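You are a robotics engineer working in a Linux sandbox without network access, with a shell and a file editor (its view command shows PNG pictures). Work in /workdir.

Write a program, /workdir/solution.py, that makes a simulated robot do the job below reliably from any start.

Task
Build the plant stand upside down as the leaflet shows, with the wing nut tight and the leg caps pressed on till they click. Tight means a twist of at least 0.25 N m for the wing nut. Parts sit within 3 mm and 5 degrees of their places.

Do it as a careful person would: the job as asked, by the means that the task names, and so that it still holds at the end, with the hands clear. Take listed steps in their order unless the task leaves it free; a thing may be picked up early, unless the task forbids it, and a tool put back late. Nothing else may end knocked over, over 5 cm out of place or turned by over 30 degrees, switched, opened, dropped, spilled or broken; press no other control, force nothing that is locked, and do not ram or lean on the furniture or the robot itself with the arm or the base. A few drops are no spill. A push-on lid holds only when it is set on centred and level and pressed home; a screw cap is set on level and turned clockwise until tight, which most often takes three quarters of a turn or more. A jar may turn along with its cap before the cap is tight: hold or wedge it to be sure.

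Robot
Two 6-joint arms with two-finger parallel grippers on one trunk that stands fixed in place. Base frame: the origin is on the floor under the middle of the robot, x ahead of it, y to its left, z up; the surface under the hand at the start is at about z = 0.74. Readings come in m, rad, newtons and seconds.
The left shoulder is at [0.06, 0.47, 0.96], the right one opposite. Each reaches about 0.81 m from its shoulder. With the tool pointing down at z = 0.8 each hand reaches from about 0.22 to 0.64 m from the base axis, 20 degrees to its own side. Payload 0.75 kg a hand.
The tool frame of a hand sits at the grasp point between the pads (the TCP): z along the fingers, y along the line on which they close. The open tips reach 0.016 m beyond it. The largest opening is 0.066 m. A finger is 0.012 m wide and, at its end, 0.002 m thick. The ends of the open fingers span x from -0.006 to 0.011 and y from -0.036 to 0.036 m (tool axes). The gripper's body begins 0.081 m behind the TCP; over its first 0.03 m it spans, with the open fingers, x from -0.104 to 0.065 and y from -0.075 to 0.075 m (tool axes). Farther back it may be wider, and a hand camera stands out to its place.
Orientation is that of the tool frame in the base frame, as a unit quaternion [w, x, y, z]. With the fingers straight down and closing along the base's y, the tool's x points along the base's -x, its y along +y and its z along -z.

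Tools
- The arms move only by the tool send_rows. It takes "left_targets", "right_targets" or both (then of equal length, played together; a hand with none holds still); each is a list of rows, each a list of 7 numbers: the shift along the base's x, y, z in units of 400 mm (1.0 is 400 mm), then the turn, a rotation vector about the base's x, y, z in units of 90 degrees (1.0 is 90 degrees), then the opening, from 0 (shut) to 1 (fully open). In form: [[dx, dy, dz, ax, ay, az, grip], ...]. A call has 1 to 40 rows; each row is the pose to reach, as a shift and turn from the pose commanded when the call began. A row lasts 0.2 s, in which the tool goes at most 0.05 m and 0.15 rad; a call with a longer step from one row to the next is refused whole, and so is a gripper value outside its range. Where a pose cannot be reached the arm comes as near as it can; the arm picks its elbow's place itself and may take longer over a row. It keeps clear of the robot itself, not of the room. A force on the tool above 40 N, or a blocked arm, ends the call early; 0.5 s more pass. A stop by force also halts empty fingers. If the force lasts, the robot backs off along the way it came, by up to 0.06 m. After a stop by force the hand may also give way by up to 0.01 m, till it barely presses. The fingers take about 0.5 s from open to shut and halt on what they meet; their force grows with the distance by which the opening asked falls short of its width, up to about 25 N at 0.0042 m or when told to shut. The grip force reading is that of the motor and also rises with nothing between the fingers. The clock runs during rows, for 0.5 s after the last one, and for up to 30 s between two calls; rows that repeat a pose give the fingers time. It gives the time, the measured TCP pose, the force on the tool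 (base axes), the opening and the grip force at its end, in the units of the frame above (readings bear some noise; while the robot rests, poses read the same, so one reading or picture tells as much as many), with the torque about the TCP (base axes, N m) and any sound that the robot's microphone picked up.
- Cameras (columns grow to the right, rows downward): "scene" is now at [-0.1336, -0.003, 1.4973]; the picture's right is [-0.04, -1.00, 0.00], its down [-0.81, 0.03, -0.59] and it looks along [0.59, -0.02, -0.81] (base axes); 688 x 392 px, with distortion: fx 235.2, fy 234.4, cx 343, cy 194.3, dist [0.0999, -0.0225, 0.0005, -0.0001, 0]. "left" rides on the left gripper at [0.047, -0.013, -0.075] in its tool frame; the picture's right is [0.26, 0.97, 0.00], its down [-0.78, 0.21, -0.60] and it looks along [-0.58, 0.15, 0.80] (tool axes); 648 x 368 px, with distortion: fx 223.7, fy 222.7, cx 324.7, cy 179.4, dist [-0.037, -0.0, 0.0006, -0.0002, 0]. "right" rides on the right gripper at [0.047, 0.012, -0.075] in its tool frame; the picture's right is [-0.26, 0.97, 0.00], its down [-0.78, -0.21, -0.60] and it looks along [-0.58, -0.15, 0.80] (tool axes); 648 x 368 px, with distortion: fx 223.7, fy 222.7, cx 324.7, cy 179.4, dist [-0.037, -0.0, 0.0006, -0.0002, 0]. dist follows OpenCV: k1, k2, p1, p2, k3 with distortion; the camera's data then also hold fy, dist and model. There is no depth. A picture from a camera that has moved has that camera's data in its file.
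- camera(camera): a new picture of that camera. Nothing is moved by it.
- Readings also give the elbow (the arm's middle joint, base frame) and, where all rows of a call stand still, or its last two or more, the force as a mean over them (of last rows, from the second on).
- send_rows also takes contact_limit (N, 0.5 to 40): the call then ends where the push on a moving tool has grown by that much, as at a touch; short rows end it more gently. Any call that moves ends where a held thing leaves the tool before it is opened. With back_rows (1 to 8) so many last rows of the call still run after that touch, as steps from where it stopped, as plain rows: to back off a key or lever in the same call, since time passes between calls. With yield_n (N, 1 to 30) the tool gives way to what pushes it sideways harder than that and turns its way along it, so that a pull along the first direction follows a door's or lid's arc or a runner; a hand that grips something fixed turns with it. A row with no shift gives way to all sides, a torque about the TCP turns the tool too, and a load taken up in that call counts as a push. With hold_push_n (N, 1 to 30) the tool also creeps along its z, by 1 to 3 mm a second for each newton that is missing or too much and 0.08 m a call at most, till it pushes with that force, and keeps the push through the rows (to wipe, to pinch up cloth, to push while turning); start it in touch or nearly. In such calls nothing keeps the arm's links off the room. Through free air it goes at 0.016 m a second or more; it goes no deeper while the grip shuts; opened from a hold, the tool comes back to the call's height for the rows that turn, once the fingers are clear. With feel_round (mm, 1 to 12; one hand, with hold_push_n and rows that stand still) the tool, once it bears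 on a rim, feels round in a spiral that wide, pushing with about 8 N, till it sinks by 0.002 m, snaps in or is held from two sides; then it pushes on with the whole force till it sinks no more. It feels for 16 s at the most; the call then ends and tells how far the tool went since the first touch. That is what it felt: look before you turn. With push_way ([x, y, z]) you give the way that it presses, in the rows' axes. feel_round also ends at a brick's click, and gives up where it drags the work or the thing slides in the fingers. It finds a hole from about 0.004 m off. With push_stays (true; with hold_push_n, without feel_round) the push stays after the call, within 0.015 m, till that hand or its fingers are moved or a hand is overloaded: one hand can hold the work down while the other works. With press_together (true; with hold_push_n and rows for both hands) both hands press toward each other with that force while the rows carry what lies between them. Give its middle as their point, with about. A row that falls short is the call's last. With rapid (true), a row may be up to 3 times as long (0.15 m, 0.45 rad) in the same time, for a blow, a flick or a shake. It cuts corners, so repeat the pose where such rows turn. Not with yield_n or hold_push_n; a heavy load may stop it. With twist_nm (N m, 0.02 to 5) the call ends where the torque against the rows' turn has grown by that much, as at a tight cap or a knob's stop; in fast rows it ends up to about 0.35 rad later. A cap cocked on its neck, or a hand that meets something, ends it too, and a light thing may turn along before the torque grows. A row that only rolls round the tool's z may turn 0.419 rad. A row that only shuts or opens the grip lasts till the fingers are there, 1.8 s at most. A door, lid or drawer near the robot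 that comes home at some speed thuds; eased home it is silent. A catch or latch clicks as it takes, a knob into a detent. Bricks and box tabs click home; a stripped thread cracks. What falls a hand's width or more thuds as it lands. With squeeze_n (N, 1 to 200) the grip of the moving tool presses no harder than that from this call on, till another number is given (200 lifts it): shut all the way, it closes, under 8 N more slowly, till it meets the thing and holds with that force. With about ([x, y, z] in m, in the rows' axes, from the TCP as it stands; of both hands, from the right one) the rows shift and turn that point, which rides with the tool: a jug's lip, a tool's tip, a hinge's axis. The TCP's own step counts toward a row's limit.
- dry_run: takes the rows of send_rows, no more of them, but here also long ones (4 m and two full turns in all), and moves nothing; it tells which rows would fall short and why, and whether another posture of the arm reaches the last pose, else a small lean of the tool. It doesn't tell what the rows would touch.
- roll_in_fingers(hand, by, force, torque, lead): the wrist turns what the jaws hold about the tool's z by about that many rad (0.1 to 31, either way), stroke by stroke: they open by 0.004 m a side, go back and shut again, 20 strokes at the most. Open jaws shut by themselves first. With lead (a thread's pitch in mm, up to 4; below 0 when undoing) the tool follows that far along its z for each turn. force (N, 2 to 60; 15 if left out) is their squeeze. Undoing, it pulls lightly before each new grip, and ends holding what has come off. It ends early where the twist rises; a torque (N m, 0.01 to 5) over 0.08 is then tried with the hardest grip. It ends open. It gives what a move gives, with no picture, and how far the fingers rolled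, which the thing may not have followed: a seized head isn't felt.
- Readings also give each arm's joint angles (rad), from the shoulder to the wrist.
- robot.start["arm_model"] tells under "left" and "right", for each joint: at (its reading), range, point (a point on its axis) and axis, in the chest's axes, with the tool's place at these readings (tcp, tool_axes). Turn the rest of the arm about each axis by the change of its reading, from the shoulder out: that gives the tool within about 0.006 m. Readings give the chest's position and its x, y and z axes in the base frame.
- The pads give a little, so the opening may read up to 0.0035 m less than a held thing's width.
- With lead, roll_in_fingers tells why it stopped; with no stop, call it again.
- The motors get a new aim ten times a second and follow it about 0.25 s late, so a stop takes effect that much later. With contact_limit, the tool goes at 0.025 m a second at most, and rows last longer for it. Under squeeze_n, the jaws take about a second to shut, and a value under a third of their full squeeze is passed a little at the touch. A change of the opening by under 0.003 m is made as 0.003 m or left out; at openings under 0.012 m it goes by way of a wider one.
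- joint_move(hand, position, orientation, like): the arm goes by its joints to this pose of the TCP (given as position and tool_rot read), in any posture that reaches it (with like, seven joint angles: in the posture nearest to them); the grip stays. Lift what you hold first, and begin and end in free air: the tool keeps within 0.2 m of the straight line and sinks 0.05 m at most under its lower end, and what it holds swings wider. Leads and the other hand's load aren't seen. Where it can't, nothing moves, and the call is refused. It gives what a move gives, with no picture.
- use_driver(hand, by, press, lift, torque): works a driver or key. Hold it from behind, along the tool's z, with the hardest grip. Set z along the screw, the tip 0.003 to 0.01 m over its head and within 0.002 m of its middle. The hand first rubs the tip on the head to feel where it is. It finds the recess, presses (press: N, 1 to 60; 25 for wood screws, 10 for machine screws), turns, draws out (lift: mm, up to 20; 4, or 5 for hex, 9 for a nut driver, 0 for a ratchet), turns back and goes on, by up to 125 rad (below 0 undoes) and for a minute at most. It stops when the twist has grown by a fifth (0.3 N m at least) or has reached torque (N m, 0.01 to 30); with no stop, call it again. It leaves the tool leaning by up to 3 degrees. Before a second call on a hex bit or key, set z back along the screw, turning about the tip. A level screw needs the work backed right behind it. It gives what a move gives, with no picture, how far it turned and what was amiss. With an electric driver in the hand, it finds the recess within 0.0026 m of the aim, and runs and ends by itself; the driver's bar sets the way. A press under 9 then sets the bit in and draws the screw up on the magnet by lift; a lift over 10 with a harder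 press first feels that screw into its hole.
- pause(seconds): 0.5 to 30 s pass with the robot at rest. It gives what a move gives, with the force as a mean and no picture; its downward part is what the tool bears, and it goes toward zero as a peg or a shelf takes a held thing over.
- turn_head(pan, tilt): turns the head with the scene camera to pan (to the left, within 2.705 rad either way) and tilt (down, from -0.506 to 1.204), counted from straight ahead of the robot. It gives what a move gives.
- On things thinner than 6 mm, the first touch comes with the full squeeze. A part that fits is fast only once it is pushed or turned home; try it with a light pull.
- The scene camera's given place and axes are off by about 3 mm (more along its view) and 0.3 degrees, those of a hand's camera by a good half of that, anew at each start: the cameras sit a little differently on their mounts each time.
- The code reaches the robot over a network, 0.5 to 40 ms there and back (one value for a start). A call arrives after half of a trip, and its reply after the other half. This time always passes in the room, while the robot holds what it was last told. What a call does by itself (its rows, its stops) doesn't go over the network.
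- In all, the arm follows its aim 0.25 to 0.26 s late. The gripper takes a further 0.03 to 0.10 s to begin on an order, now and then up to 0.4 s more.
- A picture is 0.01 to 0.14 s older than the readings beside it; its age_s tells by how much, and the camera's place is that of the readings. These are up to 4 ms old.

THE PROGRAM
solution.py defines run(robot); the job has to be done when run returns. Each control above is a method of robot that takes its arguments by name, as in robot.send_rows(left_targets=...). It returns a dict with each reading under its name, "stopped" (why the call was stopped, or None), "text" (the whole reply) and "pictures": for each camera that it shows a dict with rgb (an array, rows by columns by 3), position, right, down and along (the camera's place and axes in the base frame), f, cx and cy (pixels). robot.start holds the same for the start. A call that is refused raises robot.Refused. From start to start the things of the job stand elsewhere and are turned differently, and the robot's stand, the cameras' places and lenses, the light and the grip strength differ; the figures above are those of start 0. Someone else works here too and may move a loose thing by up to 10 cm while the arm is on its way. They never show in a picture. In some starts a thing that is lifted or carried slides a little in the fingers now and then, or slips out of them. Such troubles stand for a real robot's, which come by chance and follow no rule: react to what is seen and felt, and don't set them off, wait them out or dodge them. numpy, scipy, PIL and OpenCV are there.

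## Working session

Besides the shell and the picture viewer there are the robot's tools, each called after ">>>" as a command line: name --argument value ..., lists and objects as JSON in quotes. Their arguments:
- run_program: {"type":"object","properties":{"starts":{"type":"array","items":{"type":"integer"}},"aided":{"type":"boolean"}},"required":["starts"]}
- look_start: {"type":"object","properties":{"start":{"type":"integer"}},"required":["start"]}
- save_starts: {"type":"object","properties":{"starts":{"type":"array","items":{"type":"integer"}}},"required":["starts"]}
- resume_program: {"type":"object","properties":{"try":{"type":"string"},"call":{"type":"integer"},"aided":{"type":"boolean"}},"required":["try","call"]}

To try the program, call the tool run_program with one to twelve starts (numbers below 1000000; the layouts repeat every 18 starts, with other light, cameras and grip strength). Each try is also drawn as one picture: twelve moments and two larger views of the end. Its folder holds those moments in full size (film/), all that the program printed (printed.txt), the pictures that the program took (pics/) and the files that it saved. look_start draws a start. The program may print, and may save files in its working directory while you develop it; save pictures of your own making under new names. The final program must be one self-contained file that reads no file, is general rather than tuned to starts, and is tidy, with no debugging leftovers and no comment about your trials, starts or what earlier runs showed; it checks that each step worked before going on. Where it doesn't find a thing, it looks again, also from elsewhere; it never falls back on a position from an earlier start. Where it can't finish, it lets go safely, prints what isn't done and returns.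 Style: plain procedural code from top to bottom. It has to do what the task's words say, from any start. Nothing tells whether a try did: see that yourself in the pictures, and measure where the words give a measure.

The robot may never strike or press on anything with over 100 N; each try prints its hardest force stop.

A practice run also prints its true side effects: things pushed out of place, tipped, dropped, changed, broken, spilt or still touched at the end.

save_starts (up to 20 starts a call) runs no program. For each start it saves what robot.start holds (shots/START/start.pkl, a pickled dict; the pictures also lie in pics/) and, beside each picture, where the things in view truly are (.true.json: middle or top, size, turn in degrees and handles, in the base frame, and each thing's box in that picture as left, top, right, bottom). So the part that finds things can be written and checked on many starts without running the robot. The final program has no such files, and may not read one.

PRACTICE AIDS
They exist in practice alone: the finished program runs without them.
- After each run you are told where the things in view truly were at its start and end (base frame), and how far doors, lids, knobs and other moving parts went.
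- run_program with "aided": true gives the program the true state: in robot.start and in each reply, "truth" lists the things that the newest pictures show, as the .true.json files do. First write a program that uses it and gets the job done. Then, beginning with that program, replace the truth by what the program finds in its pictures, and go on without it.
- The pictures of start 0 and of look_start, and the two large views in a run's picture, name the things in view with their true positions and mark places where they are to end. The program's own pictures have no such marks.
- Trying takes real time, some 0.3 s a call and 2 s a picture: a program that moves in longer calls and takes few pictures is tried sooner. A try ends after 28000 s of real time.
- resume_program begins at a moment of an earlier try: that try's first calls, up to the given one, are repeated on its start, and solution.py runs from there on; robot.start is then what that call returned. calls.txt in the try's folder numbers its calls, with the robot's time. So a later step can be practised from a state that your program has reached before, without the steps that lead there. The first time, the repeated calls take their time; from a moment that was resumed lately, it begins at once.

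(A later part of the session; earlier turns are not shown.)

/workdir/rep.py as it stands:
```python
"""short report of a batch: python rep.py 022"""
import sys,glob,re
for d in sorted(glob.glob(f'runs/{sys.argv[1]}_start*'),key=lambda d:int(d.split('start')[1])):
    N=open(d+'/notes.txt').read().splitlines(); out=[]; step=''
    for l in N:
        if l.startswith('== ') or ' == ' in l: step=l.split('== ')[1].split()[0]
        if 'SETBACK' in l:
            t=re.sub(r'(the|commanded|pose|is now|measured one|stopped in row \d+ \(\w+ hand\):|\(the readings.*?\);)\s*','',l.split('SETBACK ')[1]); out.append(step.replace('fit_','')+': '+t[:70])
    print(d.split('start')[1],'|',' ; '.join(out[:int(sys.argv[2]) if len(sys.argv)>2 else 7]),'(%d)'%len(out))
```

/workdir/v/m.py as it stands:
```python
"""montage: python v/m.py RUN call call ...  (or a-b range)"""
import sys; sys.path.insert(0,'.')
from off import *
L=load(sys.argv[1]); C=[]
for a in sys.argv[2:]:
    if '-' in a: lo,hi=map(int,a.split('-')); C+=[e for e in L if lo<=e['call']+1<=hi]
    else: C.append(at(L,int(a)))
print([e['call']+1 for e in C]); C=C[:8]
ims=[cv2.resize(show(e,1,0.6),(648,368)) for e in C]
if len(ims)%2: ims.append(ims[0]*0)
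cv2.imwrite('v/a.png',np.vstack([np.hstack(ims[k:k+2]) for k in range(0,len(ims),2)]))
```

>>> run_program --starts '[223,241,259,240,258,227,228,229,230,231,232,233]'

```text
start 223: the program ran to its end; ended at 1281 s after 657 calls; force stops 0; side effects: none; picture: runs/035_start223/film.png
truly, at the start (base frame, m): oak top middle [0.449, 0.046, 0.764], turned -35.0 degrees; short gold leg middle [0.322, 0.329, 0.8], turned -180.0 degrees; short gold leg middle [0.437, -0.227, 0.8], turned 112.0 degrees; short gold leg middle [0.595, -0.377, 0.8], turned -133.0 degrees; short gold leg middle [0.589, 0.457, 0.8], turned 48.0 degrees; clamp disc middle [0.368, 0.46, 0.748], turned 174.0 degrees; leg cap middle [0.532, -0.163, 0.75], turned 40.0 degrees; leg cap middle [0.632, -0.171, 0.75], turned 24.0 degrees; leg cap middle [0.289, -0.492, 0.75], turned -129.0 degrees; leg cap middle [0.55, -0.277, 0.75], turned -20.0 degrees; wing nut middle [0.489, 0.246, 0.753], turned -7.0 degrees
truly, at the end (base frame, m): oak top middle [0.373, 0.048, 0.764], turned -16.0 degrees; short gold leg middle [0.443, 0.087, 0.82], turned 164.0 degrees; short gold leg middle [0.412, -0.022, 0.82], turned 74.0 degrees; short gold leg middle [0.302, 0.009, 0.82], turned -16.0 degrees; short gold leg middle [0.334, 0.118, 0.82], turned -106.0 degrees; clamp disc middle [0.373, 0.048, 0.771], turned 113.0 degrees; leg cap middle [0.493, 0.115, 0.876], turned 164.0 degrees; leg cap middle [0.306, 0.168, 0.876], turned 74.0 degrees; leg cap middle [0.439, -0.071, 0.876], turned -16.0 degrees; leg cap middle [0.252, -0.018, 0.876], turned 74.0 degrees; wing nut middle [0.373, 0.048, 0.791], turned 147.0 degrees
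The stand is built.
1 setbacks

start 241: the program ran to its end; ended at 1296 s after 620 calls; force stops 0; side effects: none; picture: runs/035_start241/film.png
truly, at the start (base frame, m): oak top middle [0.449, 0.046, 0.764], turned -35.0 degrees; short gold leg middle [0.322, 0.329, 0.8], turned -180.0 degrees; short gold leg middle [0.437, -0.227, 0.8], turned 112.0 degrees; short gold leg middle [0.595, -0.377, 0.8], turned -133.0 degrees; short gold leg middle [0.589, 0.457, 0.8], turned 48.0 degrees; clamp disc middle [0.368, 0.46, 0.748], turned 174.0 degrees; leg cap middle [0.532, -0.163, 0.75], turned 40.0 degrees; leg cap middle [0.632, -0.171, 0.75], turned 24.0 degrees; leg cap middle [0.289, -0.492, 0.75], turned -129.0 degrees; wing nut middle [0.489, 0.246, 0.753], turned -7.0 degrees
truly, at the end (base frame, m): oak top middle [0.392, 0.08, 0.764], turned -23.0 degrees; short gold leg middle [0.466, 0.111, 0.82], turned 157.0 degrees; short gold leg middle [0.423, 0.006, 0.82], turned 67.0 degrees; short gold leg middle [0.317, 0.05, 0.82], turned -23.0 degrees; short gold leg middle [0.362, 0.156, 0.82], turned -113.0 degrees; clamp disc middle [0.392, 0.081, 0.771], turned 129.0 degrees; leg cap middle [0.514, 0.343, 0.75], turned 83.0 degrees; leg cap middle [0.46, 0.316, 0.75], turned 67.0 degrees; leg cap middle [0.543, 0.047, 0.751], turned 30.0 degrees; leg cap middle [0.55, -0.277, 0.75], turned -20.0 degrees; wing nut middle [0.392, 0.08, 0.791], turned 101.0 degrees
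Stopped, because the cap cannot be reached. Not done: cap 1, cap 2, cap 3, cap 4.
9 setbacks

start 259: the program ran to its end; ended at 1422 s after 739 calls; force stops 0; side effects: none; picture: runs/035_start259/film.png
truly, at the start (base frame, m): oak top middle [0.449, 0.046, 0.764], turned -35.0 degrees; short gold leg middle [0.322, 0.329, 0.8], turned -180.0 degrees; short gold leg middle [0.437, -0.227, 0.8], turned 112.0 degrees; short gold leg middle [0.595, -0.377, 0.8], turned -133.0 degrees; short gold leg middle [0.589, 0.457, 0.8], turned 48.0 degrees; clamp disc middle [0.368, 0.46, 0.748], turned 174.0 degrees; leg cap middle [0.532, -0.163, 0.75], turned 40.0 degrees; leg cap middle [0.632, -0.171, 0.75], turned 24.0 degrees; leg cap middle [0.289, -0.492, 0.75], turned -129.0 degrees; leg cap middle [0.55, -0.277, 0.75], turned -20.0 degrees; wing nut middle [0.489, 0.246, 0.753], turned -7.0 degrees
truly, at the end (base frame, m): oak top middle [0.394, 0.08, 0.764], turned -24.0 degrees; short gold leg middle [0.47, 0.109, 0.82], turned 156.0 degrees; short gold leg middle [0.424, 0.005, 0.82], turned 66.0 degrees; short gold leg middle [0.319, 0.051, 0.82], turned -24.0 degrees; short gold leg middle [0.365, 0.155, 0.82], turned -114.0 degrees; clamp disc middle [0.394, 0.08, 0.771], turned 128.0 degrees; leg cap middle [0.345, 0.208, 0.876], turned 66.0 degrees; leg cap middle [0.523, 0.13, 0.876], turned 156.0 degrees; leg cap middle [0.444, -0.048, 0.876], turned 66.0 degrees; leg cap middle [0.266, 0.031, 0.876], turned 66.0 degrees; wing nut middle [0.394, 0.08, 0.791], turned 119.0 degrees
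The stand is built.
4 setbacks

start 240: the program ran to its end; ended at 1419 s after 674 calls; force stops 0; side effects: none; picture: runs/035_start240/film.png
truly, at the start (base frame, m): oak top middle [0.39, 0.008, 0.764], turned -90.0 degrees; short gold leg middle [0.28, 0.255, 0.8], turned -73.0 degrees; short gold leg middle [0.468, -0.33, 0.8], turned -94.0 degrees; short gold leg middle [0.31, -0.211, 0.8], turned 86.0 degrees; short gold leg middle [0.451, 0.251, 0.8], turned -6.0 degrees; clamp disc middle [0.246, 0.493, 0.748], turned 127.0 degrees; leg cap middle [0.267, -0.369, 0.75], turned 103.0 degrees; leg cap middle [0.218, 0.023, 0.75], turned -28.0 degrees; leg cap middle [0.457, -0.192, 0.75], turned 78.0 degrees; leg cap middle [0.403, -0.431, 0.75], turned -77.0 degrees; wing nut middle [0.395, 0.372, 0.753], turned 44.0 degrees; leaflet middle [0.691, -0.081, 0.873], turned -92.0 degrees
truly, at the end (base frame, m): oak top middle [0.347, 0.0, 0.764], turned -91.0 degrees; short gold leg middle [0.406, 0.055, 0.82], turned 179.0 degrees; short gold leg middle [0.289, -0.056, 0.82], turned -1.0 degrees; short gold leg middle [0.403, -0.059, 0.82], turned 89.0 degrees; short gold leg middle [0.292, 0.057, 0.82], turned -91.0 degrees; clamp disc middle [0.347, -0.001, 0.771], turned 116.0 degrees; leg cap middle [0.442, -0.1, 0.876], turned 89.0 degrees; leg cap middle [0.253, 0.098, 0.876], turned -91.0 degrees; leg cap middle [0.447, 0.094, 0.876], turned 178.0 degrees; leg cap middle [0.248, -0.095, 0.876], turned -2.0 degrees; wing nut middle [0.347, 0.0, 0.791], turned 139.0 degrees
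The stand is built.
4 setbacks

start 258: the program ran to its end; ended at 1313 s after 621 calls; force stops 0; side effects: none; picture: runs/035_start258/film.png
truly, at the start (base frame, m): oak top middle [0.39, 0.008, 0.764], turned -90.0 degrees; short gold leg middle [0.28, 0.255, 0.8], turned -73.0 degrees; short gold leg middle [0.468, -0.33, 0.8], turned -94.0 degrees; short gold leg middle [0.31, -0.211, 0.8], turned 86.0 degrees; short gold leg middle [0.451, 0.251, 0.8], turned -6.0 degrees; clamp disc middle [0.246, 0.493, 0.748], turned 127.0 degrees; leg cap middle [0.267, -0.369, 0.75], turned 103.0 degrees; leg cap middle [0.218, 0.023, 0.75], turned -28.0 degrees; leg cap middle [0.457, -0.192, 0.75], turned 78.0 degrees; leg cap middle [0.403, -0.431, 0.75], turned -77.0 degrees; wing nut middle [0.395, 0.372, 0.753], turned 44.0 degrees; leaflet middle [0.691, -0.081, 0.873], turned -92.0 degrees
truly, at the end (base frame, m): oak top middle [0.347, 0.002, 0.764], turned -91.0 degrees; short gold leg middle [0.291, 0.059, 0.82], turned -91.0 degrees; short gold leg middle [0.289, -0.054, 0.82], turned -1.0 degrees; short gold leg middle [0.404, -0.055, 0.82], turned 89.0 degrees; short gold leg middle [0.405, 0.058, 0.82], turned 179.0 degrees; clamp disc middle [0.347, 0.002, 0.771], turned 96.0 degrees; leg cap middle [0.443, -0.096, 0.876], turned 89.0 degrees; leg cap middle [0.251, 0.1, 0.876], turned -91.0 degrees; leg cap middle [0.446, 0.097, 0.876], turned 179.0 degrees; leg cap middle [0.249, -0.094, 0.876], turned 0.0 degrees; wing nut middle [0.347, 0.002, 0.791], turned 140.0 degrees
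The stand is built.
2 setbacks

start 227: the program ran to its end; ended at 1263 s after 617 calls; force stops 1, the hardest at 51 N; side effects: none; picture: runs/035_start227/film.png
truly, at the start (base frame, m): oak top middle [0.479, -0.01, 0.764], turned -90.0 degrees; short gold leg middle [0.362, 0.199, 0.8], turned 156.0 degrees; short gold leg middle [0.394, -0.225, 0.8], turned -24.0 degrees; short gold leg middle [0.36, -0.536, 0.8], turned 121.0 degrees; short gold leg middle [0.508, 0.251, 0.8], turned -171.0 degrees; clamp disc middle [0.42, 0.443, 0.748], turned -140.0 degrees; leg cap middle [0.612, -0.435, 0.75], turned 177.0 degrees; leg cap middle [0.644, -0.245, 0.75], turned 8.0 degrees; leg cap middle [0.399, -0.431, 0.75], turned -63.0 degrees; leg cap middle [0.296, -0.398, 0.75], turned 114.0 degrees; wing nut middle [0.626, 0.337, 0.753], turned -31.0 degrees; leaflet middle [0.75, 0.003, 0.873], turned -85.0 degrees
truly, at the end (base frame, m): oak top middle [0.346, 0.001, 0.764], turned -88.0 degrees; short gold leg middle [0.402, 0.06, 0.82], turned -178.0 degrees; short gold leg middle [0.291, -0.057, 0.82], turned 2.0 degrees; short gold leg middle [0.405, -0.054, 0.82], turned 92.0 degrees; short gold leg middle [0.288, 0.056, 0.82], turned -88.0 degrees; clamp disc middle [0.346, 0.001, 0.771], turned 155.0 degrees; leg cap middle [0.252, -0.099, 0.876], turned -88.0 degrees; leg cap middle [0.441, 0.101, 0.876], turned 1.0 degrees; leg cap middle [0.447, -0.093, 0.876], turned -88.0 degrees; leg cap middle [0.247, 0.095, 0.876], turned -178.0 degrees; wing nut middle [0.346, 0.001, 0.791], turned 147.0 degrees; stop pin middle [0.32, 0.94, 0.77], turned -90.0 degrees; stop pin middle [0.37, 0.94, 0.77], turned -90.0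 degrees; stop pin middle [0.42, 0.94, 0.77], turned -90.0 degrees
The stand is built.
1 setbacks

start 228: the program ran to its end; ended at 1300 s after 674 calls; force stops 0; side effects: none; picture: runs/035_start228/film.png
truly, at the start (base frame, m): oak top middle [0.537, 0.084, 0.764], turned -100.0 degrees; short gold leg middle [0.388, 0.396, 0.8], turned -109.0 degrees; short gold leg middle [0.408, -0.193, 0.8], turned 125.0 degrees; short gold leg middle [0.677, -0.224, 0.8], turned 171.0 degrees; short gold leg middle [0.618, 0.3, 0.8], turned -76.0 degrees; clamp disc middle [0.464, 0.568, 0.748], turned -85.0 degrees; leg cap middle [0.476, -0.374, 0.75], turned 114.0 degrees; leg cap middle [0.453, -0.423, 0.75], turned 95.0 degrees; leg cap middle [0.511, -0.247, 0.75], turned -79.0 degrees; leg cap middle [0.511, -0.291, 0.75], turned -74.0 degrees; wing nut middle [0.618, 0.428, 0.753], turned 71.0 degrees
truly, at the end (base frame, m): oak top middle [0.385, 0.043, 0.764], turned -95.0 degrees; short gold leg middle [0.447, 0.094, 0.82], turned 175.0 degrees; short gold leg middle [0.437, -0.018, 0.82], turned 85.0 degrees; short gold leg middle [0.323, -0.01, 0.82], turned -5.0 degrees; short gold leg middle [0.333, 0.105, 0.82], turned -95.0 degrees; clamp disc middle [0.386, 0.043, 0.771], turned -155.0 degrees; leg cap middle [0.28, -0.046, 0.876], turned 175.0 degrees; leg cap middle [0.473, -0.061, 0.876], turned 175.0 degrees; leg cap middle [0.49, 0.131, 0.876], turned -6.0 degrees; leg cap middle [0.296, 0.148, 0.876], turned -96.0 degrees; wing nut middle [0.385, 0.043, 0.791], turned 147.0 degrees
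The stand is built.
2 setbacks

start 229: the program ran to its end; ended at 1199 s after 621 calls; force stops 0; side effects: none; picture: runs/035_start229/film.png
truly, at the start (base frame, m): oak top middle [0.42, 0.034, 0.764], turned -100.0 degrees; short gold leg middle [0.351, 0.256, 0.8], turned 3.0 degrees; short gold leg middle [0.323, -0.213, 0.8], turned -148.0 degrees; short gold leg middle [0.52, -0.265, 0.8], turned 1.0 degrees; short gold leg middle [0.508, 0.306, 0.8], turned 2.0 degrees; clamp disc middle [0.433, 0.454, 0.748], turned 172.0 degrees; leg cap middle [0.418, -0.284, 0.75], turned 84.0 degrees; leg cap middle [0.441, -0.357, 0.75], turned 120.0 degrees; leg cap middle [0.344, -0.375, 0.75], turned -123.0 degrees; leg cap middle [0.284, -0.436, 0.75], turned 7.0 degrees; wing nut middle [0.656, 0.329, 0.753], turned 149.0 degrees
truly, at the end (base frame, m): oak top middle [0.371, 0.024, 0.764], turned -100.0 degrees; short gold leg middle [0.436, 0.071, 0.82], turned 170.0 degrees; short gold leg middle [0.417, -0.042, 0.82], turned 80.0 degrees; short gold leg middle [0.305, -0.022, 0.82], turned -10.0 degrees; short gold leg middle [0.325, 0.089, 0.82], turned -100.0 degrees; clamp disc middle [0.37, 0.024, 0.771], turned 115.0 degrees; leg cap middle [0.293, 0.136, 0.876], turned 170.0 degrees; leg cap middle [0.259, -0.054, 0.876], turned 170.0 degrees; leg cap middle [0.483, 0.103, 0.876], turned -100.0 degrees; leg cap middle [0.45, -0.088, 0.876], turned 80.0 degrees; wing nut middle [0.371, 0.024, 0.791], turned -55.0 degrees
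The stand is built.
1 setbacks

start 230: the program ran to its end; ended at 1341 s after 701 calls; force stops 0; side effects: none; picture: runs/035_start230/film.png
truly, at the start (base frame, m): oak top middle [0.496, -0.085, 0.764], turned -2.0 degrees; short gold leg middle [0.33, 0.131, 0.8], turned -110.0 degrees; short gold leg middle [0.347, -0.418, 0.8], turned 106.0 degrees; short gold leg middle [0.569, -0.314, 0.8], turned -20.0 degrees; short gold leg middle [0.541, 0.238, 0.8], turned -171.0 degrees; clamp disc middle [0.331, 0.386, 0.748], turned 58.0 degrees; leg cap middle [0.551, -0.43, 0.75], turned -140.0 degrees; leg cap middle [0.322, -0.186, 0.75], turned -52.0 degrees; leg cap middle [0.457, -0.458, 0.75], turned 22.0 degrees; leg cap middle [0.458, -0.357, 0.75], turned 64.0 degrees; wing nut middle [0.332, 0.247, 0.753], turned 72.0 degrees
truly, at the end (base frame, m): oak top middle [0.351, -0.003, 0.764], turned -4.0 degrees; short gold leg middle [0.413, 0.05, 0.82], turned 176.0 degrees; short gold leg middle [0.403, -0.064, 0.82], turned 86.0 degrees; short gold leg middle [0.29, -0.055, 0.82], turned -4.0 degrees; short gold leg middle [0.298, 0.059, 0.82], turned -95.0 degrees; clamp disc middle [0.35, -0.002, 0.771], turned 32.0 degrees; leg cap middle [0.247, -0.092, 0.876], turned -94.0 degrees; leg cap middle [0.456, 0.087, 0.876], turned -5.0 degrees; leg cap middle [0.44, -0.107, 0.876], turned -4.0 degrees; leg cap middle [0.261, 0.102, 0.876], turned 86.0 degrees; wing nut middle [0.351, -0.003, 0.791], turned -31.0 degrees; stop pin middle [0.32, 0.94, 0.77], turned -90.0 degrees; stop pin middle [0.37, 0.94, 0.77], turned -90.0 degrees; stop pin middle [0.42, 0.94, 0.77], turned -90.0 degrees
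The stand is built.
1 setbacks

start 231: the program ran to its end; ended at 1332 s after 689 calls; force stops 0; side effects: none; picture: runs/035_start231/film.png
truly, at the start (base frame, m): oak top middle [0.462, 0.034, 0.764], turned -85.0 degrees; short gold leg middle [0.378, 0.299, 0.8], turned 146.0 degrees; short gold leg middle [0.443, -0.236, 0.8], turned 147.0 degrees; short gold leg middle [0.603, -0.216, 0.8], turned 98.0 degrees; short gold leg middle [0.561, 0.241, 0.8], turned 167.0 degrees; clamp disc middle [0.462, 0.5, 0.748], turned 120.0 degrees; leg cap middle [0.452, -0.394, 0.75], turned 121.0 degrees; leg cap middle [0.331, -0.129, 0.75], turned -9.0 degrees; leg cap middle [0.556, -0.435, 0.75], turned 70.0 degrees; leg cap middle [0.553, -0.131, 0.75], turned -3.0 degrees; wing nut middle [0.625, 0.351, 0.753], turned -12.0 degrees
truly, at the end (base frame, m): oak top middle [0.374, -0.002, 0.764], turned -82.0 degrees; short gold leg middle [0.422, 0.063, 0.82], turned -172.0 degrees; short gold leg middle [0.439, -0.05, 0.82], turned 98.0 degrees; short gold leg middle [0.327, -0.066, 0.82], turned 9.0 degrees; short gold leg middle [0.31, 0.046, 0.82], turned -82.0 degrees; clamp disc middle [0.375, -0.002, 0.771], turned 60.0 degrees; leg cap middle [0.485, -0.083, 0.876], turned 98.0 degrees; leg cap middle [0.456, 0.108, 0.876], turned -172.0 degrees; leg cap middle [0.293, -0.111, 0.876], turned -173.0 degrees; leg cap middle [0.265, 0.08, 0.876], turned -82.0 degrees; wing nut middle [0.374, -0.002, 0.791], turned 161.0 degrees
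The stand is built.
2 setbacks

start 232: the program ran to its end; ended at 1343 s after 655 calls; force stops 0; side effects: none; picture: runs/035_start232/film.png
truly, at the start (base frame, m): oak top middle [0.381, 0.033, 0.764], turned -87.0 degrees; short gold leg middle [0.596, 0.369, 0.8], turned -86.0 degrees; short gold leg middle [0.559, -0.314, 0.8], turned 86.0 degrees; short gold leg middle [0.554, -0.198, 0.8], turned 1.0 degrees; short gold leg middle [0.444, 0.284, 0.8], turned -76.0 degrees; clamp disc middle [0.396, 0.437, 0.748], turned 14.0 degrees; leg cap middle [0.364, -0.472, 0.75], turned -112.0 degrees; leg cap middle [0.458, -0.348, 0.75], turned -23.0 degrees; leg cap middle [0.266, -0.195, 0.75], turned 168.0 degrees; leg cap middle [0.599, -0.409, 0.75], turned -5.0 degrees; wing nut middle [0.305, 0.295, 0.753], turned 48.0 degrees
truly, at the end (base frame, m): oak top middle [0.355, -0.019, 0.764], turned -86.0 degrees; short gold leg middle [0.294, 0.035, 0.82], turned -86.0 degrees; short gold leg middle [0.416, -0.072, 0.82], turned 93.0 degrees; short gold leg middle [0.302, -0.079, 0.82], turned 4.0 degrees; short gold leg middle [0.407, 0.043, 0.82], turned -176.0 degrees; clamp disc middle [0.354, -0.019, 0.771], turned -49.0 degrees; leg cap middle [0.458, -0.11, 0.876], turned -86.0 degrees; leg cap middle [0.252, 0.072, 0.876], turned 3.0 degrees; leg cap middle [0.445, 0.085, 0.876], turned -176.0 degrees; leg cap middle [0.264, -0.122, 0.876], turned 94.0 degrees; wing nut middle [0.355, -0.019, 0.791], turned 158.0 degrees
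The stand is built.
0 setbacks

start 233: the program ran to its end; ended at 1282 s after 631 calls; force stops 0; side effects: none; picture: runs/035_start233/film.png
truly, at the start (base frame, m): oak top middle [0.407, -0.125, 0.764], turned -79.0 degrees; short gold leg middle [0.399, 0.099, 0.8], turned 27.0 degrees; short gold leg middle [0.577, -0.495, 0.8], turned -3.0 degrees; short gold leg middle [0.387, -0.551, 0.8], turned 147.0 degrees; short gold leg middle [0.552, 0.126, 0.8], turned 122.0 degrees; clamp disc middle [0.431, 0.308, 0.748], turned -135.0 degrees; leg cap middle [0.257, -0.493, 0.75], turned 14.0 degrees; leg cap middle [0.38, -0.341, 0.75], turned 153.0 degrees; leg cap middle [0.412, -0.398, 0.75], turned -52.0 degrees; leg cap middle [0.591, -0.237, 0.75], turned -17.0 degrees; wing nut middle [0.663, 0.243, 0.753], turned -9.0 degrees
truly, at the end (base frame, m): oak top middle [0.347, -0.025, 0.764], turned -75.0 degrees; short gold leg middle [0.387, 0.045, 0.82], turned -165.0 degrees; short gold leg middle [0.307, -0.095, 0.82], turned 15.0 degrees; short gold leg middle [0.417, -0.066, 0.82], turned 105.0 degrees; short gold leg middle [0.276, 0.015, 0.82], turned -75.0 degrees; clamp disc middle [0.347, -0.026, 0.771], turned -165.0 degrees; leg cap middle [0.466, -0.094, 0.876], turned 15.0 degrees; leg cap middle [0.415, 0.094, 0.876], turned -165.0 degrees; leg cap middle [0.279, -0.144, 0.876], turned -75.0 degrees; leg cap middle [0.227, 0.044, 0.876], turned 15.0 degrees; wing nut middle [0.347, -0.025, 0.791], turned 154.0 degrees; stop pin middle [0.32, 0.84, 0.77], turned -90.0 degrees; stop pin middle [0.37, 0.84, 0.77], turned -90.0 degrees; stop pin middle [0.42, 0.84, 0.77], turned -90.0 degrees; stop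 pin middle [0.32, 0.89, 0.77], turned -90.0 degrees; pin holder middle [0.37, 0.865, 0.751], turned -90.0 degrees
The stand is built.
1 setbacks
```

```bash
cd /workdir && python rep.py 035; grep -v "^TEXT *$" runs/035_start241/notes.txt | sed -n '/== fit_cap/,$p' | cut -c1-230 | head -70; echo ======; grep -v "^TEXT *$" runs/035_start227/notes.txt | grep -B12 -A9 SETBACK | cut -c1-260
```

```text
223 | share_caps: cap needs anor grasp call 141 (1)
227 | get_bearings: leg has been moved call 44 (1)
228 | leg: right arm was stopped: held thing left tool; call 225 ; leg: right arm was stopped: held thing left tool; call 239 (2)
229 | disc: disc is not where it was call 314 (1)
230 | place_top: leg is not where it was call 103 (1)
231 | place_top: left arm was stopped: held thing left tool; call 92 ; nut: nut has slipped call 415 (2)
232 |  (0)
233 | share_caps: cap needs anor grasp call 183 (1)
240 | disc: disc cannot be reached call 307 ; disc: disc cannot be reached call 314 ; disc: disc needs anor grasp call 366 ; disc: disc needs anor grasp call 368 (4)
241 | place_top: top is not where it was call 146 ; cap: cap is not in its place call 599 ; cap: cap cannot be reached call 603 ; cap: cap cannot be reached call 608 ; cap: cap cannot be reached call 610 ; cap: cap cannot be reached call 612 ; cap: cap cannot be reached call 614 (9)
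258 | disc: disc cannot be reached call 262 ; disc: disc cannot be reached call 269 (2)
259 | place_top: left arm was stopped: held thing left tool; call 94 ; place_top: top is not where it was call 127 ; leg: leg does not sit well in fingers call 411 ; nut: nut has slipped call 507 (4)
  nut 115 0.86 [-0.1 -0.4  1.4] == fit_cap call 566 t 48
 took right cap [ 0.285 -0.493  0.74 ] lean 0.15 op 0.0221 [ 0.3  0.1 -0.3] call 574
  hold cap 34 0.94 [   5.1   -0.5   -7.1   -0.1 -205.4   -5.7]
 bring right cap cost 0.23 torque 5.5 r 0.57
  hold cap 39 0.98 [-1.2 -0.   4.2 -2.5 12.   0.6]
  aligned 1 [-0.2 -0.2 -0.1 -1.2  1.5  4.8] call 584
  sink 0:12.6 0:9.2 0:9.0
  in [-0.8 -0.5  9.2 -2.4  0.4  2.8]
  sink 0:9.2 3:9.1
  press 10 [444.4 -44.9 890.3] [-0.9 -2.5 11.3] 
  press 15 [444.7 -45.2 889.8] [-2.6 -3.5 14.5] 
  press 20 [445.9 -45.5 887.9] [-0.2 -3.4 18.6] 
  press 24 [447.5 -46.9 884.6] [ 1.4 -0.1 26.7] 
  press 28 [446.1 -48.2 865.2] [ 5.   3.1 19.5] 
TEXT heard: thud
 inspect cap 29 0.53 [ -0.5  -1.9 -15.2 -14.5 -14.6  -8.1] call 599
SETBACK the cap is not in its place call 599
== fit_cap call 599 t 49
  close look [ 0.692 -0.012  0.75 ]
  found cap [0.539 0.051 0.74 ] 29 tilt 0.0 at 0.27 96 0.96
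SETBACK the cap cannot be reached call 603
== fit_cap call 603 t 52
  found cap [0.535 0.057 0.751] 34 tilt 1.57 at 0.25 107 0.81
SETBACK the cap cannot be reached call 608
== fit_cap call 608 t 54
  found cap [0.536 0.057 0.751] 31 tilt 1.56 at 0.24 100 0.98
SETBACK the cap cannot be reached call 610
== fit_cap call 610 t 56
  found cap [0.537 0.057 0.751] 31 tilt 1.56 at 0.25 90 0.88
SETBACK the cap cannot be reached call 612
== fit_cap call 612 t 58
  found cap [0.536 0.057 0.751] 30 tilt 1.56 at 0.25 93 0.91
SETBACK the cap cannot be reached call 614
== fit_cap call 614 t 59
  found cap [0.536 0.057 0.751] 31 tilt 1.56 at 0.25 89 0.87
SETBACK the cap cannot be reached call 616
== fit_cap call 616 t 61
  found cap [0.536 0.057 0.751] 31 tilt 1.56 at 0.25 93 0.91
SETBACK the cap cannot be reached call 618
== withdraw call 618 t 63
======
  calib 239 0.93 1.4 [ -2.4   1.1  -1.1  27.3 -20.2  -1. ]
  calib 264 0.92 1.4 [ -2.7  -7.2  11.6  27.8 -27.8  -5.5]
  calib 295 0.92 1.3 [ -2.3 -10.6  17.7  26.4 -28.2  -3.7]
  calib 230 0.87 1.4 [ -2.3  -9.6  15.6  27.  -27.4  -3.7]
  calib 276 0.94 1.4 [ -2.6  -8.5  15.5  24.9 -28.6  -3. ]
  calib 229 0.89 1.0 [  1.6   2.1  -4.  -20.4   7.2 -14.5]
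  calib 306 0.94 1.0 [ -2.1  -1.6  -4.  -16.2  13.2 -22. ]
  calib 252 0.95 1.7 [  2.6   2.2  -8.1 -19.8  20.5  -8.6]
  calib 306 0.96 2.1 [  2.9   5.5 -14.1 -19.3  24.   -7.5]
  calib 270 0.93 2.2 [  3.5   5.6 -13.5 -21.5  23.4  -4.7]
  watch leg 0.62 0.66 46 0.17 [  5.2 -48.  -15.6] call 44
  found leg [0.602 0.255 0.74 ] -175 tilt 0.0 at 0.6 261 0.98
SETBACK the leg has been moved call 44
== get_bearings call 44 t 7
  found leg [ 0.343 -0.245  0.74 ] -27 tilt 0.0 at 0.95 267 0.95
  found leg [0.418 0.22  0.74 ] 156 tilt 0.0 at 0.93 247 0.93
  found leg [0.6   0.253 0.74 ] -174 tilt 0.0 at 1.05 241 0.95
  found leg [ 0.42 -0.55  0.74] 121 tilt 0.0 at 1.06 263 0.99
  found disc [0.421 0.442 0.74 ] 0 tilt 0.0 at 1.04 146 0.92
  found cap [ 0.398 -0.431  0.74 ] 25 tilt 0.0 at 0.36 87 0.89
  found cap [ 0.645 -0.246  0.74 ] 7 tilt 0.0 at 0.39 101 0.98
  found cap [ 0.295 -0.398  0.74 ] 24 tilt 0.0 at 0.37 83 0.92
```

```bash
cd /workdir && grep -n -i "stop" runs/035_start227/notes.txt | cut -c1-400; grep -v "^TEXT *$" runs/035_start227/notes.txt | grep -i -B8 -A8 "stopped" | cut -c1-260; python v/m.py 035_start241 570-600; grep -h -B3 -A6 "press 10" runs/035_start2{59,23}/notes.txt | grep -v "^TEXT *$" | cut -c1-120 | head -60
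```

```text
110:  nut 107 0.81 [ 0.2 -0.3  1.5] q5 -0.67 op 0.0178 TEXT stopped in row 3 (left hand): the force on the tool passed its limit at 51 N (the readings are from after the stop); the commanded pose is now the measured one
111:  roll stopped 0.0168
  nut 119 0.88 [ 0.2 -0.2  7.6] q5 -0.26 op 0.0179 2.89/0.05/17.9 
  nut 121 0.89 [ 0.2 -0.2  6.7] q5 -0.25 op 0.0186 2.89/0.09/18.2 
  nut 120 0.89 [ 0.1 -0.1  5.9] q5 -0.27 op 0.0182 2.89/0.02/18.2 
  nut 119 0.88 [ 0.2 -0.2  5. ] q5 -0.24 op 0.0178 2.89/0.04/17.8 
  nut 124 0.91 [ 0.2 -0.2  4.5] q5 -0.25 op 0.0178 2.89/0.05/17.4 
  nut 119 0.88 [ 0.2 -0.2  3.7] q5 -0.27 op 0.0179 2.89/0.06/17.9 
  nut 116 0.85 [ 0.3 -0.2  2.9] q5 -0.26 op 0.0181 2.89/0.05/17.9 
  nut 112 0.82 [ 0.2 -0.3  2.2] q5 -0.27 op 0.0179 2.88/0.16/16.3 
  nut 107 0.81 [ 0.2 -0.3  1.5] q5 -0.67 op 0.0178 TEXT stopped in row 3 (left hand): the force on the tool passed its limit at 51 N (the readings are from after the stop); the commanded pose is now the measured one
  roll stopped 0.0168
0.06/0.31/17.3 0.18/0.39/17.8 0.27/0.56/17.9 
  nut 121 0.92 [-0.   0.3  0.6] == fit_cap call 501 t 46
 took right cap [ 0.399 -0.433  0.74 ] lean 0.01 op 0.0222 [ 0.  -1.3  0.3] call 509
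 bring right cap cost 0.07 torque 5.3 r 0.546
  aligned 3 [-0.7  0.5  0.6 -5.1 -5.  -4.3] call 527
  sink 0:15.2 0:13.0 0:11.7 0:8.4
  in [-0.3  0.3  8.2  2.7 -2.9 -0. ]
  sink 0:7.5 3:2.2 0:1.5 3:0.9
[571, 576, 579, 584, 588, 599]
  sink 0:17.7 3:14.4 0:13.1 0:11.3 0:9.3 0:7.1
  in [0.2 0.4 8.8 0.3 4.4 2.5]
  sink 0:9.0 3:5.6 0:4.5 3:4.4
  press 10 [440.3 -46.6 874. ] [ 1.9  3.1 12.1] 
TEXT heard: snap
  press 15 [440.8 -46.7 872.8] [ 4.7  5.4 17. ] heard: snap
 inspect cap 77 0.79 [-0.4  0.8  5.1 15.8 22.2  2.2] call 647
  cap [-0.4  0.8  5.1 15.8 22.2  2.2]
== fit_cap call 647 t 43
 took right cap [ 0.546 -0.276  0.74 ] lean 0.0 op 0.0222 [ 0.7  0.4 -0.3] call 653
--
  in [  0.8  -0.1   7.2   0.9  -1.7 -10.3]
  sink 0:3.3 0:1.5 0:1.2 3:1.2
TEXT heard: snap
  press 10 [261.5  30.8 873.7] [ 1.7  2.9 11.9] heard: snap
 inspect cap 90 0.92 [ 0.8 -0.6 -0.9 -6.7 23.5 -7.3] call 676
  cap [ 0.8 -0.6 -0.9 -6.7 23.5 -7.3]
== fit_cap call 676 t 44
 took left cap [0.456 0.317 0.74 ] lean 0.0 op 0.0222 [ 0.2 -0.5 -0.3] call 683
 bring left cap cost 0.12 torque 5.7 r 0.57
  aligned 2 [-0.4  0.3  2.7 -0.8  5.9 -2.3] call 697
--
  in [ 0.1 -0.1  8.1 -7.6 -4.5 -2.7]
  sink 0:5.8 0:0.2
TEXT heard: snap
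  press 10 [519.2 128.5 873.8] [ 5.1 -4.5 13.9] heard: snap
 inspect cap 86 0.99 [ -0.2  -0.8  -0.5 -21.6   2.2   2.8] call 711
  cap [ -0.2  -0.8  -0.5 -21.6   2.2   2.8]
== fit_cap call 711 t 45
 took left cap [0.512 0.316 0.74 ] lean 0.0 op 0.0219 [-0.1  0.1  0.2] call 716
 bring left cap cost 0.05 torque 3.5 r 0.389
  aligned 1 [-0.5 -0.1  1.6 -2.6  2.4 -0.3] call 725
--
  in [-0.2 -0.7  6.9 -1.2  1.6  0.2]
  sink 0:4.6 0:1.7 0:0.4
TEXT heard: snap
  press 10 [339.8 208.3 871.7] [-1.   0.6  9.5] heard: snap
 inspect cap 87 0.96 [ -0.2  -0.8  -0.6  -3.9 -11.5  -1. ] call 738
  cap [ -0.2  -0.8  -0.6  -3.9 -11.5  -1. ]
== withdraw call 738 t 46
--
  in [-0.   0.   6.  -1.6 -0.2 -0.2]
  sink 0:2.5 0:-1.5
TEXT heard: snap
  press 10 [434.2 -71.4 874.6] [-2.4 -2.3  7.8] heard: snap
 inspect cap 96 0.97 [ 0.7  0.1 -2.6  3.6 21.3  3.1] call 569
  cap [ 0.7  0.1 -2.6  3.6 21.3  3.1]
== fit_cap call 569 t 41
 took right cap [ 0.546 -0.276  0.74 ] lean 0.0 op 0.0221 [-1.  -0.1  0.2] call 574
 bring right cap cost 0.03 torque 4.7 r 0.492
  aligned 1 [ 0.   0.3  0.8 -1.3  9.3  8.7] call 583
  sink 0:15.6 0:12.6 0:10.3 0:7.9
  in [ 0.6  0.3  6.9  0.1  2.4 -3.2]
  sink 0:5.9 3:0.8 0:0.3
  press 10 [247.6 -17.5 875.4] [-0.9  1.4 13.6] 
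TEXT heard: snap
  press 15 [247.9 -17.3 874.4] [ 2.2  2.  17.5] heard: snap
 inspect cap 97 0.98 [ 0.5  0.  -0.3  5.5 21.5  4.4] call 597
  cap [ 0.5  0.  -0.3  5.5 21.5  4.4]
== fit_cap call 597 t 42
```

View /workdir/v/a.png

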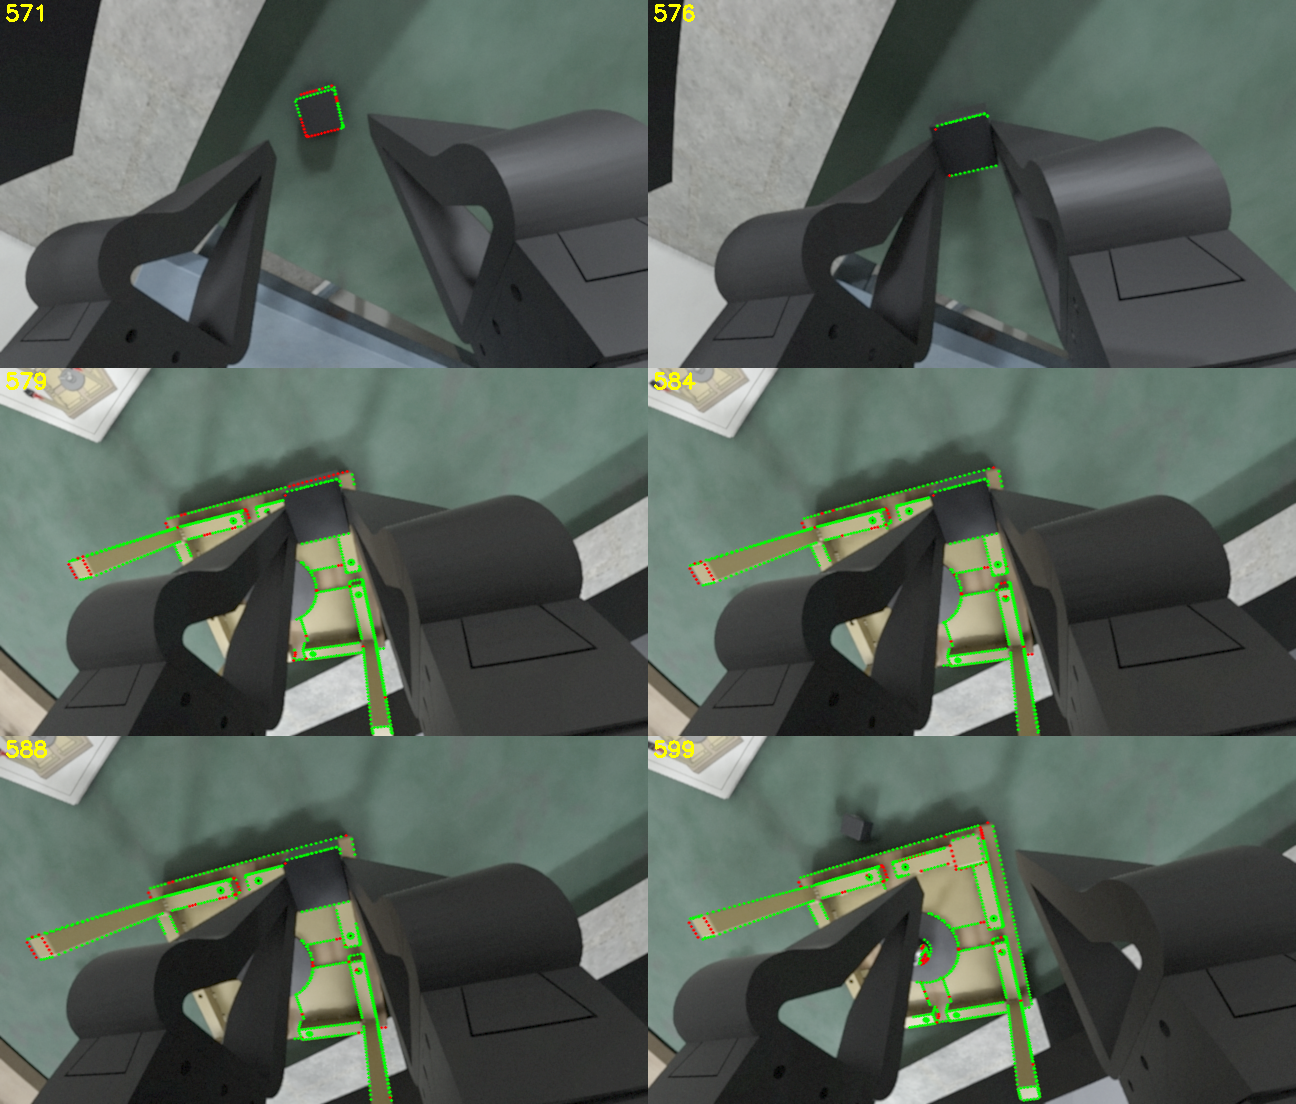

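```bash
cd /workdir && cat > v/cs.py <<'E'
import glob,re,numpy as np
H=[];B=[]
for d in sorted(glob.glob('runs/03[0-5]_start*')+glob.glob('runs/028_start*')):
    try: N=[l for l in open(d+'/notes.txt').read().splitlines() if l.strip()!='TEXT']
    except: continue
    step='';last=None;ins=None
    for k,l in enumerate(N):
        if '== ' in l: step=l.split('== ')[1].split()[0]; done=False
        if 'hold cap' in l:
            v=[float(x) for x in re.findall(r'-?\d+\.\d*',l.split('[')[1])]
            if abs(v[4])>60 or np.hypot(v[0],v[2])>3: B.append(d[5:]+' '+step+l)
        if step=='fit_cap':
            if l.startswith('  in '): ins=float(re.findall(r'-?\d+\.\d*',l)[2])
            if l.startswith('  sink'): last=l
            if (l.startswith('  press') or 'snap' in l) and not done:
                done=True; p=[x for x in N[k:k+9] if x.startswith('  press')]
                H.append((float(last.split(':')[-1]),ins,d[5:],last,p[-1].split()[1] if p else 0, p[0][10:32] if p else ''))
print(len(H),np.percentile([h[0] for h in H],[50,90,95,99]))
for h in sorted(H)[-14:]: print(h)
print(*B,sep='\n')
E
python v/cs.py
```

```text
Traceback (most recent call last):
  File "/workdir/v/cs.py", line 17, in <module>
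    H.append((float(last.split(':')[-1]),ins,d[5:],last,p[-1].split()[1] if p else 0, p[0][10:32] if p else ''))
              ~~~~~^^^^^^^^^^^^^^^^^^^^^
ValueError: could not convert string to float: '  sink'
```

```bash
cd /workdir && sed -i "s/float(last.split(':')\[-1\])/(float(last.split(':')[-1]) if ':' in last else ins)/" v/cs.py && python v/cs.py
```

```text
255 [0.3   1.6   4.72  8.684]
(4.6, 4.9, '031_start182', '  sink 0:2.0 0:4.6 3:4.6', '15', ' [499.2  96.9 877. ] [')
(5.0, 8.9, '028_start109', '  sink 0:4.2 0:4.9 3:5.0', '15', ' [472.8 103.  875.6] [')
(5.2, 8.5, '028_start101', '  sink 0:7.3 0:6.2 3:5.2', '15', ' [266.  -91.3 877. ] [')
(5.5, 5.7, '030_start144', '  sink 0:14.5 0:12.7 0:10.0 0:9.3 3:5.5', 0, '')
(5.9, 7.9, '028_start125', '  sink 0:7.0 3:5.9', '15', ' [246.4  91.2 875.4] [')
(6.0, 6.2, '030_start146', '  sink 0:6.3 3:6.0', '10', ' [504.5  97.2 875.3] [')
(7.2, 8.0, '034_start222', '  sink 0:16.0 0:13.1 0:11.9 0:9.7 0:7.2', 0, '')
(7.6, 9.8, '028_start125', '  sink 0:12.8 0:12.4 3:11.1 0:10.8 3:9.0 0:9.2 3:7.6', 0, '')
(7.8, 9.9, '031_start150', '  sink 0:15.1 0:12.1 0:7.8', 0, '')
(8.2, 8.7, '030_start152', '  sink 0:8.2 3:8.2', '15', ' [448.7  92.1 876.2] [')
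(8.5, 8.9, '030_start148', '  sink 0:15.3 0:13.5 0:10.4 0:8.5', 0, '')
(8.9, 9.6, '028_start101', '  sink 0:9.6 3:8.9', '15', ' [270.6 109.7 879.3] [')
(8.9, 10.2, '035_start240', '  sink 0:15.9 0:13.7 0:12.3 0:10.9 0:8.9', 0, '')
(9.1, 9.2, '035_start241', '  sink 0:9.2 3:9.1', '28', ' [444.4 -44.9 890.3] [')
028_start100 share_caps  hold cap 57 0.95 [-0.  -0.1 -3.1 -8.7  2.7 -1. ]
028_start101 fit_cap  hold cap 57 0.97 [-0.1 -0.1 -3.5 -0.2 -0.2 15.6]
028_start101 fit_cap  hold cap 42 0.81 [ 0.6 -1.4 -4.3 -2.5  2.   9.2]
028_start102 share_caps  hold cap 35 0.95 [ -0.1  -0.7  -3.9  -7.9   4.3 -19.4]
028_start110 share_caps  hold cap 27 0.96 [ 0.1 -0.  -3.1 -1.1 -0.5  2.4]
028_start110 fit_cap  hold cap 51 0.93 [-0.2  0.  -3.5  0.5 18.6 -2.4]
028_start113 share_caps  hold cap 48 0.98 [-0.3 -0.3 -6.5 12.3 -2.1 -1.4]
028_start113 fit_cap  hold cap 53 0.98 [  0.9  -0.4  -3.5   2.    7.9 -19. ]
028_start125 share_caps  hold cap 48 0.79 [ 0.   0.1 -6.4  1.1  1.4  0.8]
030_start152 share_caps  hold cap 46 0.96 [-0.2  0.  -5.   1.4  0.5 -0.8]
030_start152 fit_cap  hold cap 55 0.96 [-0.   0.1 -3.1  4.  -1.2  7.9]
030_start155 fit_cap  hold cap 45 0.83 [-0.7  0.5  3.2  0.7  5.5 18.7]
030_start155 fit_cap  hold cap 47 0.84 [  0.6  -0.5  -3.2  -0.4   3.1 -22.5]
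030_start164 share_caps  hold cap 57 0.97 [ 0.  -0.  -3.6 -2.  -0.9  1.2]
031_start150 gather_parts  hold cap 21 0.84 [-0.2  0.4 -4.1  1.4  0.1  2.7]
031_start161 fit_cap  hold cap 44 0.92 [ 1.4  0.  -3.8 -0.1 -6.  -4.5]
031_start164 share_caps  hold cap 54 0.96 [ 0.1 -0.  -3.6 -0.5 -4.3 -5.3]
031_start164 fit_cap  hold cap 44 0.85 [-0.9  0.6  3.3  0.8  8.9 20.1]
031_start172 fit_cap  hold cap 44 0.81 [-0.1  0.  -3.1 -0.9  2.1 -6.7]
031_start186 gather_parts  hold cap 23 0.79 [-1.   0.4 -4.2  1.2  0.2  2.9]
032_start187 fit_cap  hold cap 48 0.84 [ 0.9 -0.2 -3.7  0.  -2.4  0.3]
032_start192 share_caps  hold cap 35 0.95 [ -0.4  -0.4  -4.4   1.4   7.2 -21.8]
032_start192 share_caps  hold cap 39 0.98 [  0.3   1.1   4.2 -20.8  -5.8  20.1]
032_start192 fit_cap  hold cap 45 0.9 [-1.   0.3  3.2 -0.1  5.5 15.3]
032_start192 fit_cap  hold cap 45 0.9 [  1.1  -0.4  -3.7   0.7   8.7 -24.3]
032_start195 place_top  hold cap 27 0.93 [-0.1 -0.6  3.5  0.1  3.4  9.6]
032_start198 fit_cap  hold cap 35 0.95 [ 0.5 -0.1 -3.1 -1.8 -9.4  3.2]
032_start201 share_caps  hold cap 33 0.97 [-0.3  0.1 -3.4  5.2 -3.7  4.4]
032_start201 share_caps  hold cap 49 0.91 [-0.1  0.2 -5.4  5.9 -1.2 -2.9]
032_start201 fit_cap  hold cap 47 0.9 [  0.8  -0.5  -3.2  -0.3  -8.  -26.3]
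032_start202 fit_cap  hold cap 52 0.95 [ 0.   0.1 -3.2  5.7 -1.3  3.3]
034_start204 gather_parts  hold cap 33 0.82 [ -2.3   0.3  -0.2  -4.1 102.5  -9.6]
034_start204 fit_cap  hold cap 38 0.88 [  0.9  -0.3  -4.1  -1.8   7.2 -13.2]
034_start204 fit_cap  hold cap 46 0.82 [ 0.1 -0.1 -3.2 -0.1  8.  -7.5]
034_start216 share_caps  hold cap 34 0.72 [  -5.2   -0.2   13.    -1.3 -260.4   -5.4]
034_start216 share_caps  hold cap 33 0.72 [ 1.7  0.1 -5.2  0.9  8.9  7.1]
034_start216 fit_cap  hold cap 57 0.97 [ 0.1 -0.3 -4.  -5.1  0.4  0.9]
034_start219 share_caps  hold cap 26 0.96 [-0.1  0.8  3.8  1.1 -0.6  1.3]
034_start222 gather_parts  hold cap 27 1.0 [ 0.   0.1  4.   5.7  0.1 10.1]
035_start228 fit_cap  hold cap 55 0.96 [-0.   0.  -3.1  0.4 -0.4 -1. ]
035_start230 share_caps  hold cap 34 0.72 [-0.3  0.3 -4.6  2.7  2.5  4.5]
035_start231 place_top  hold cap 25 0.86 [ 0.1  0.2 -4.4 -0.2  0.6  1. ]
035_start231 share_caps  hold cap 52 0.96 [  0.3  -0.1  -3.5   0.4   1.1 -14.1]
035_start231 share_caps  hold cap 45 0.9 [ 0.   0.3 -3.5 42.7 -3.4 21.7]
035_start241 fit_cap  hold cap 34 0.94 [   5.1   -0.5   -7.1   -0.1 -205.4   -5.7]
035_start241 fit_cap  hold cap 39 0.98 [-1.2 -0.   4.2 -2.5 12.   0.6]
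035_start258 fit_cap  hold cap 43 0.9 [-1.   0.4  3.2 -1.  10.3 21. ]
035_start258 fit_cap  hold cap 46 0.96 [  1.2  -0.5  -3.7   1.9  10.9 -19.3]
```

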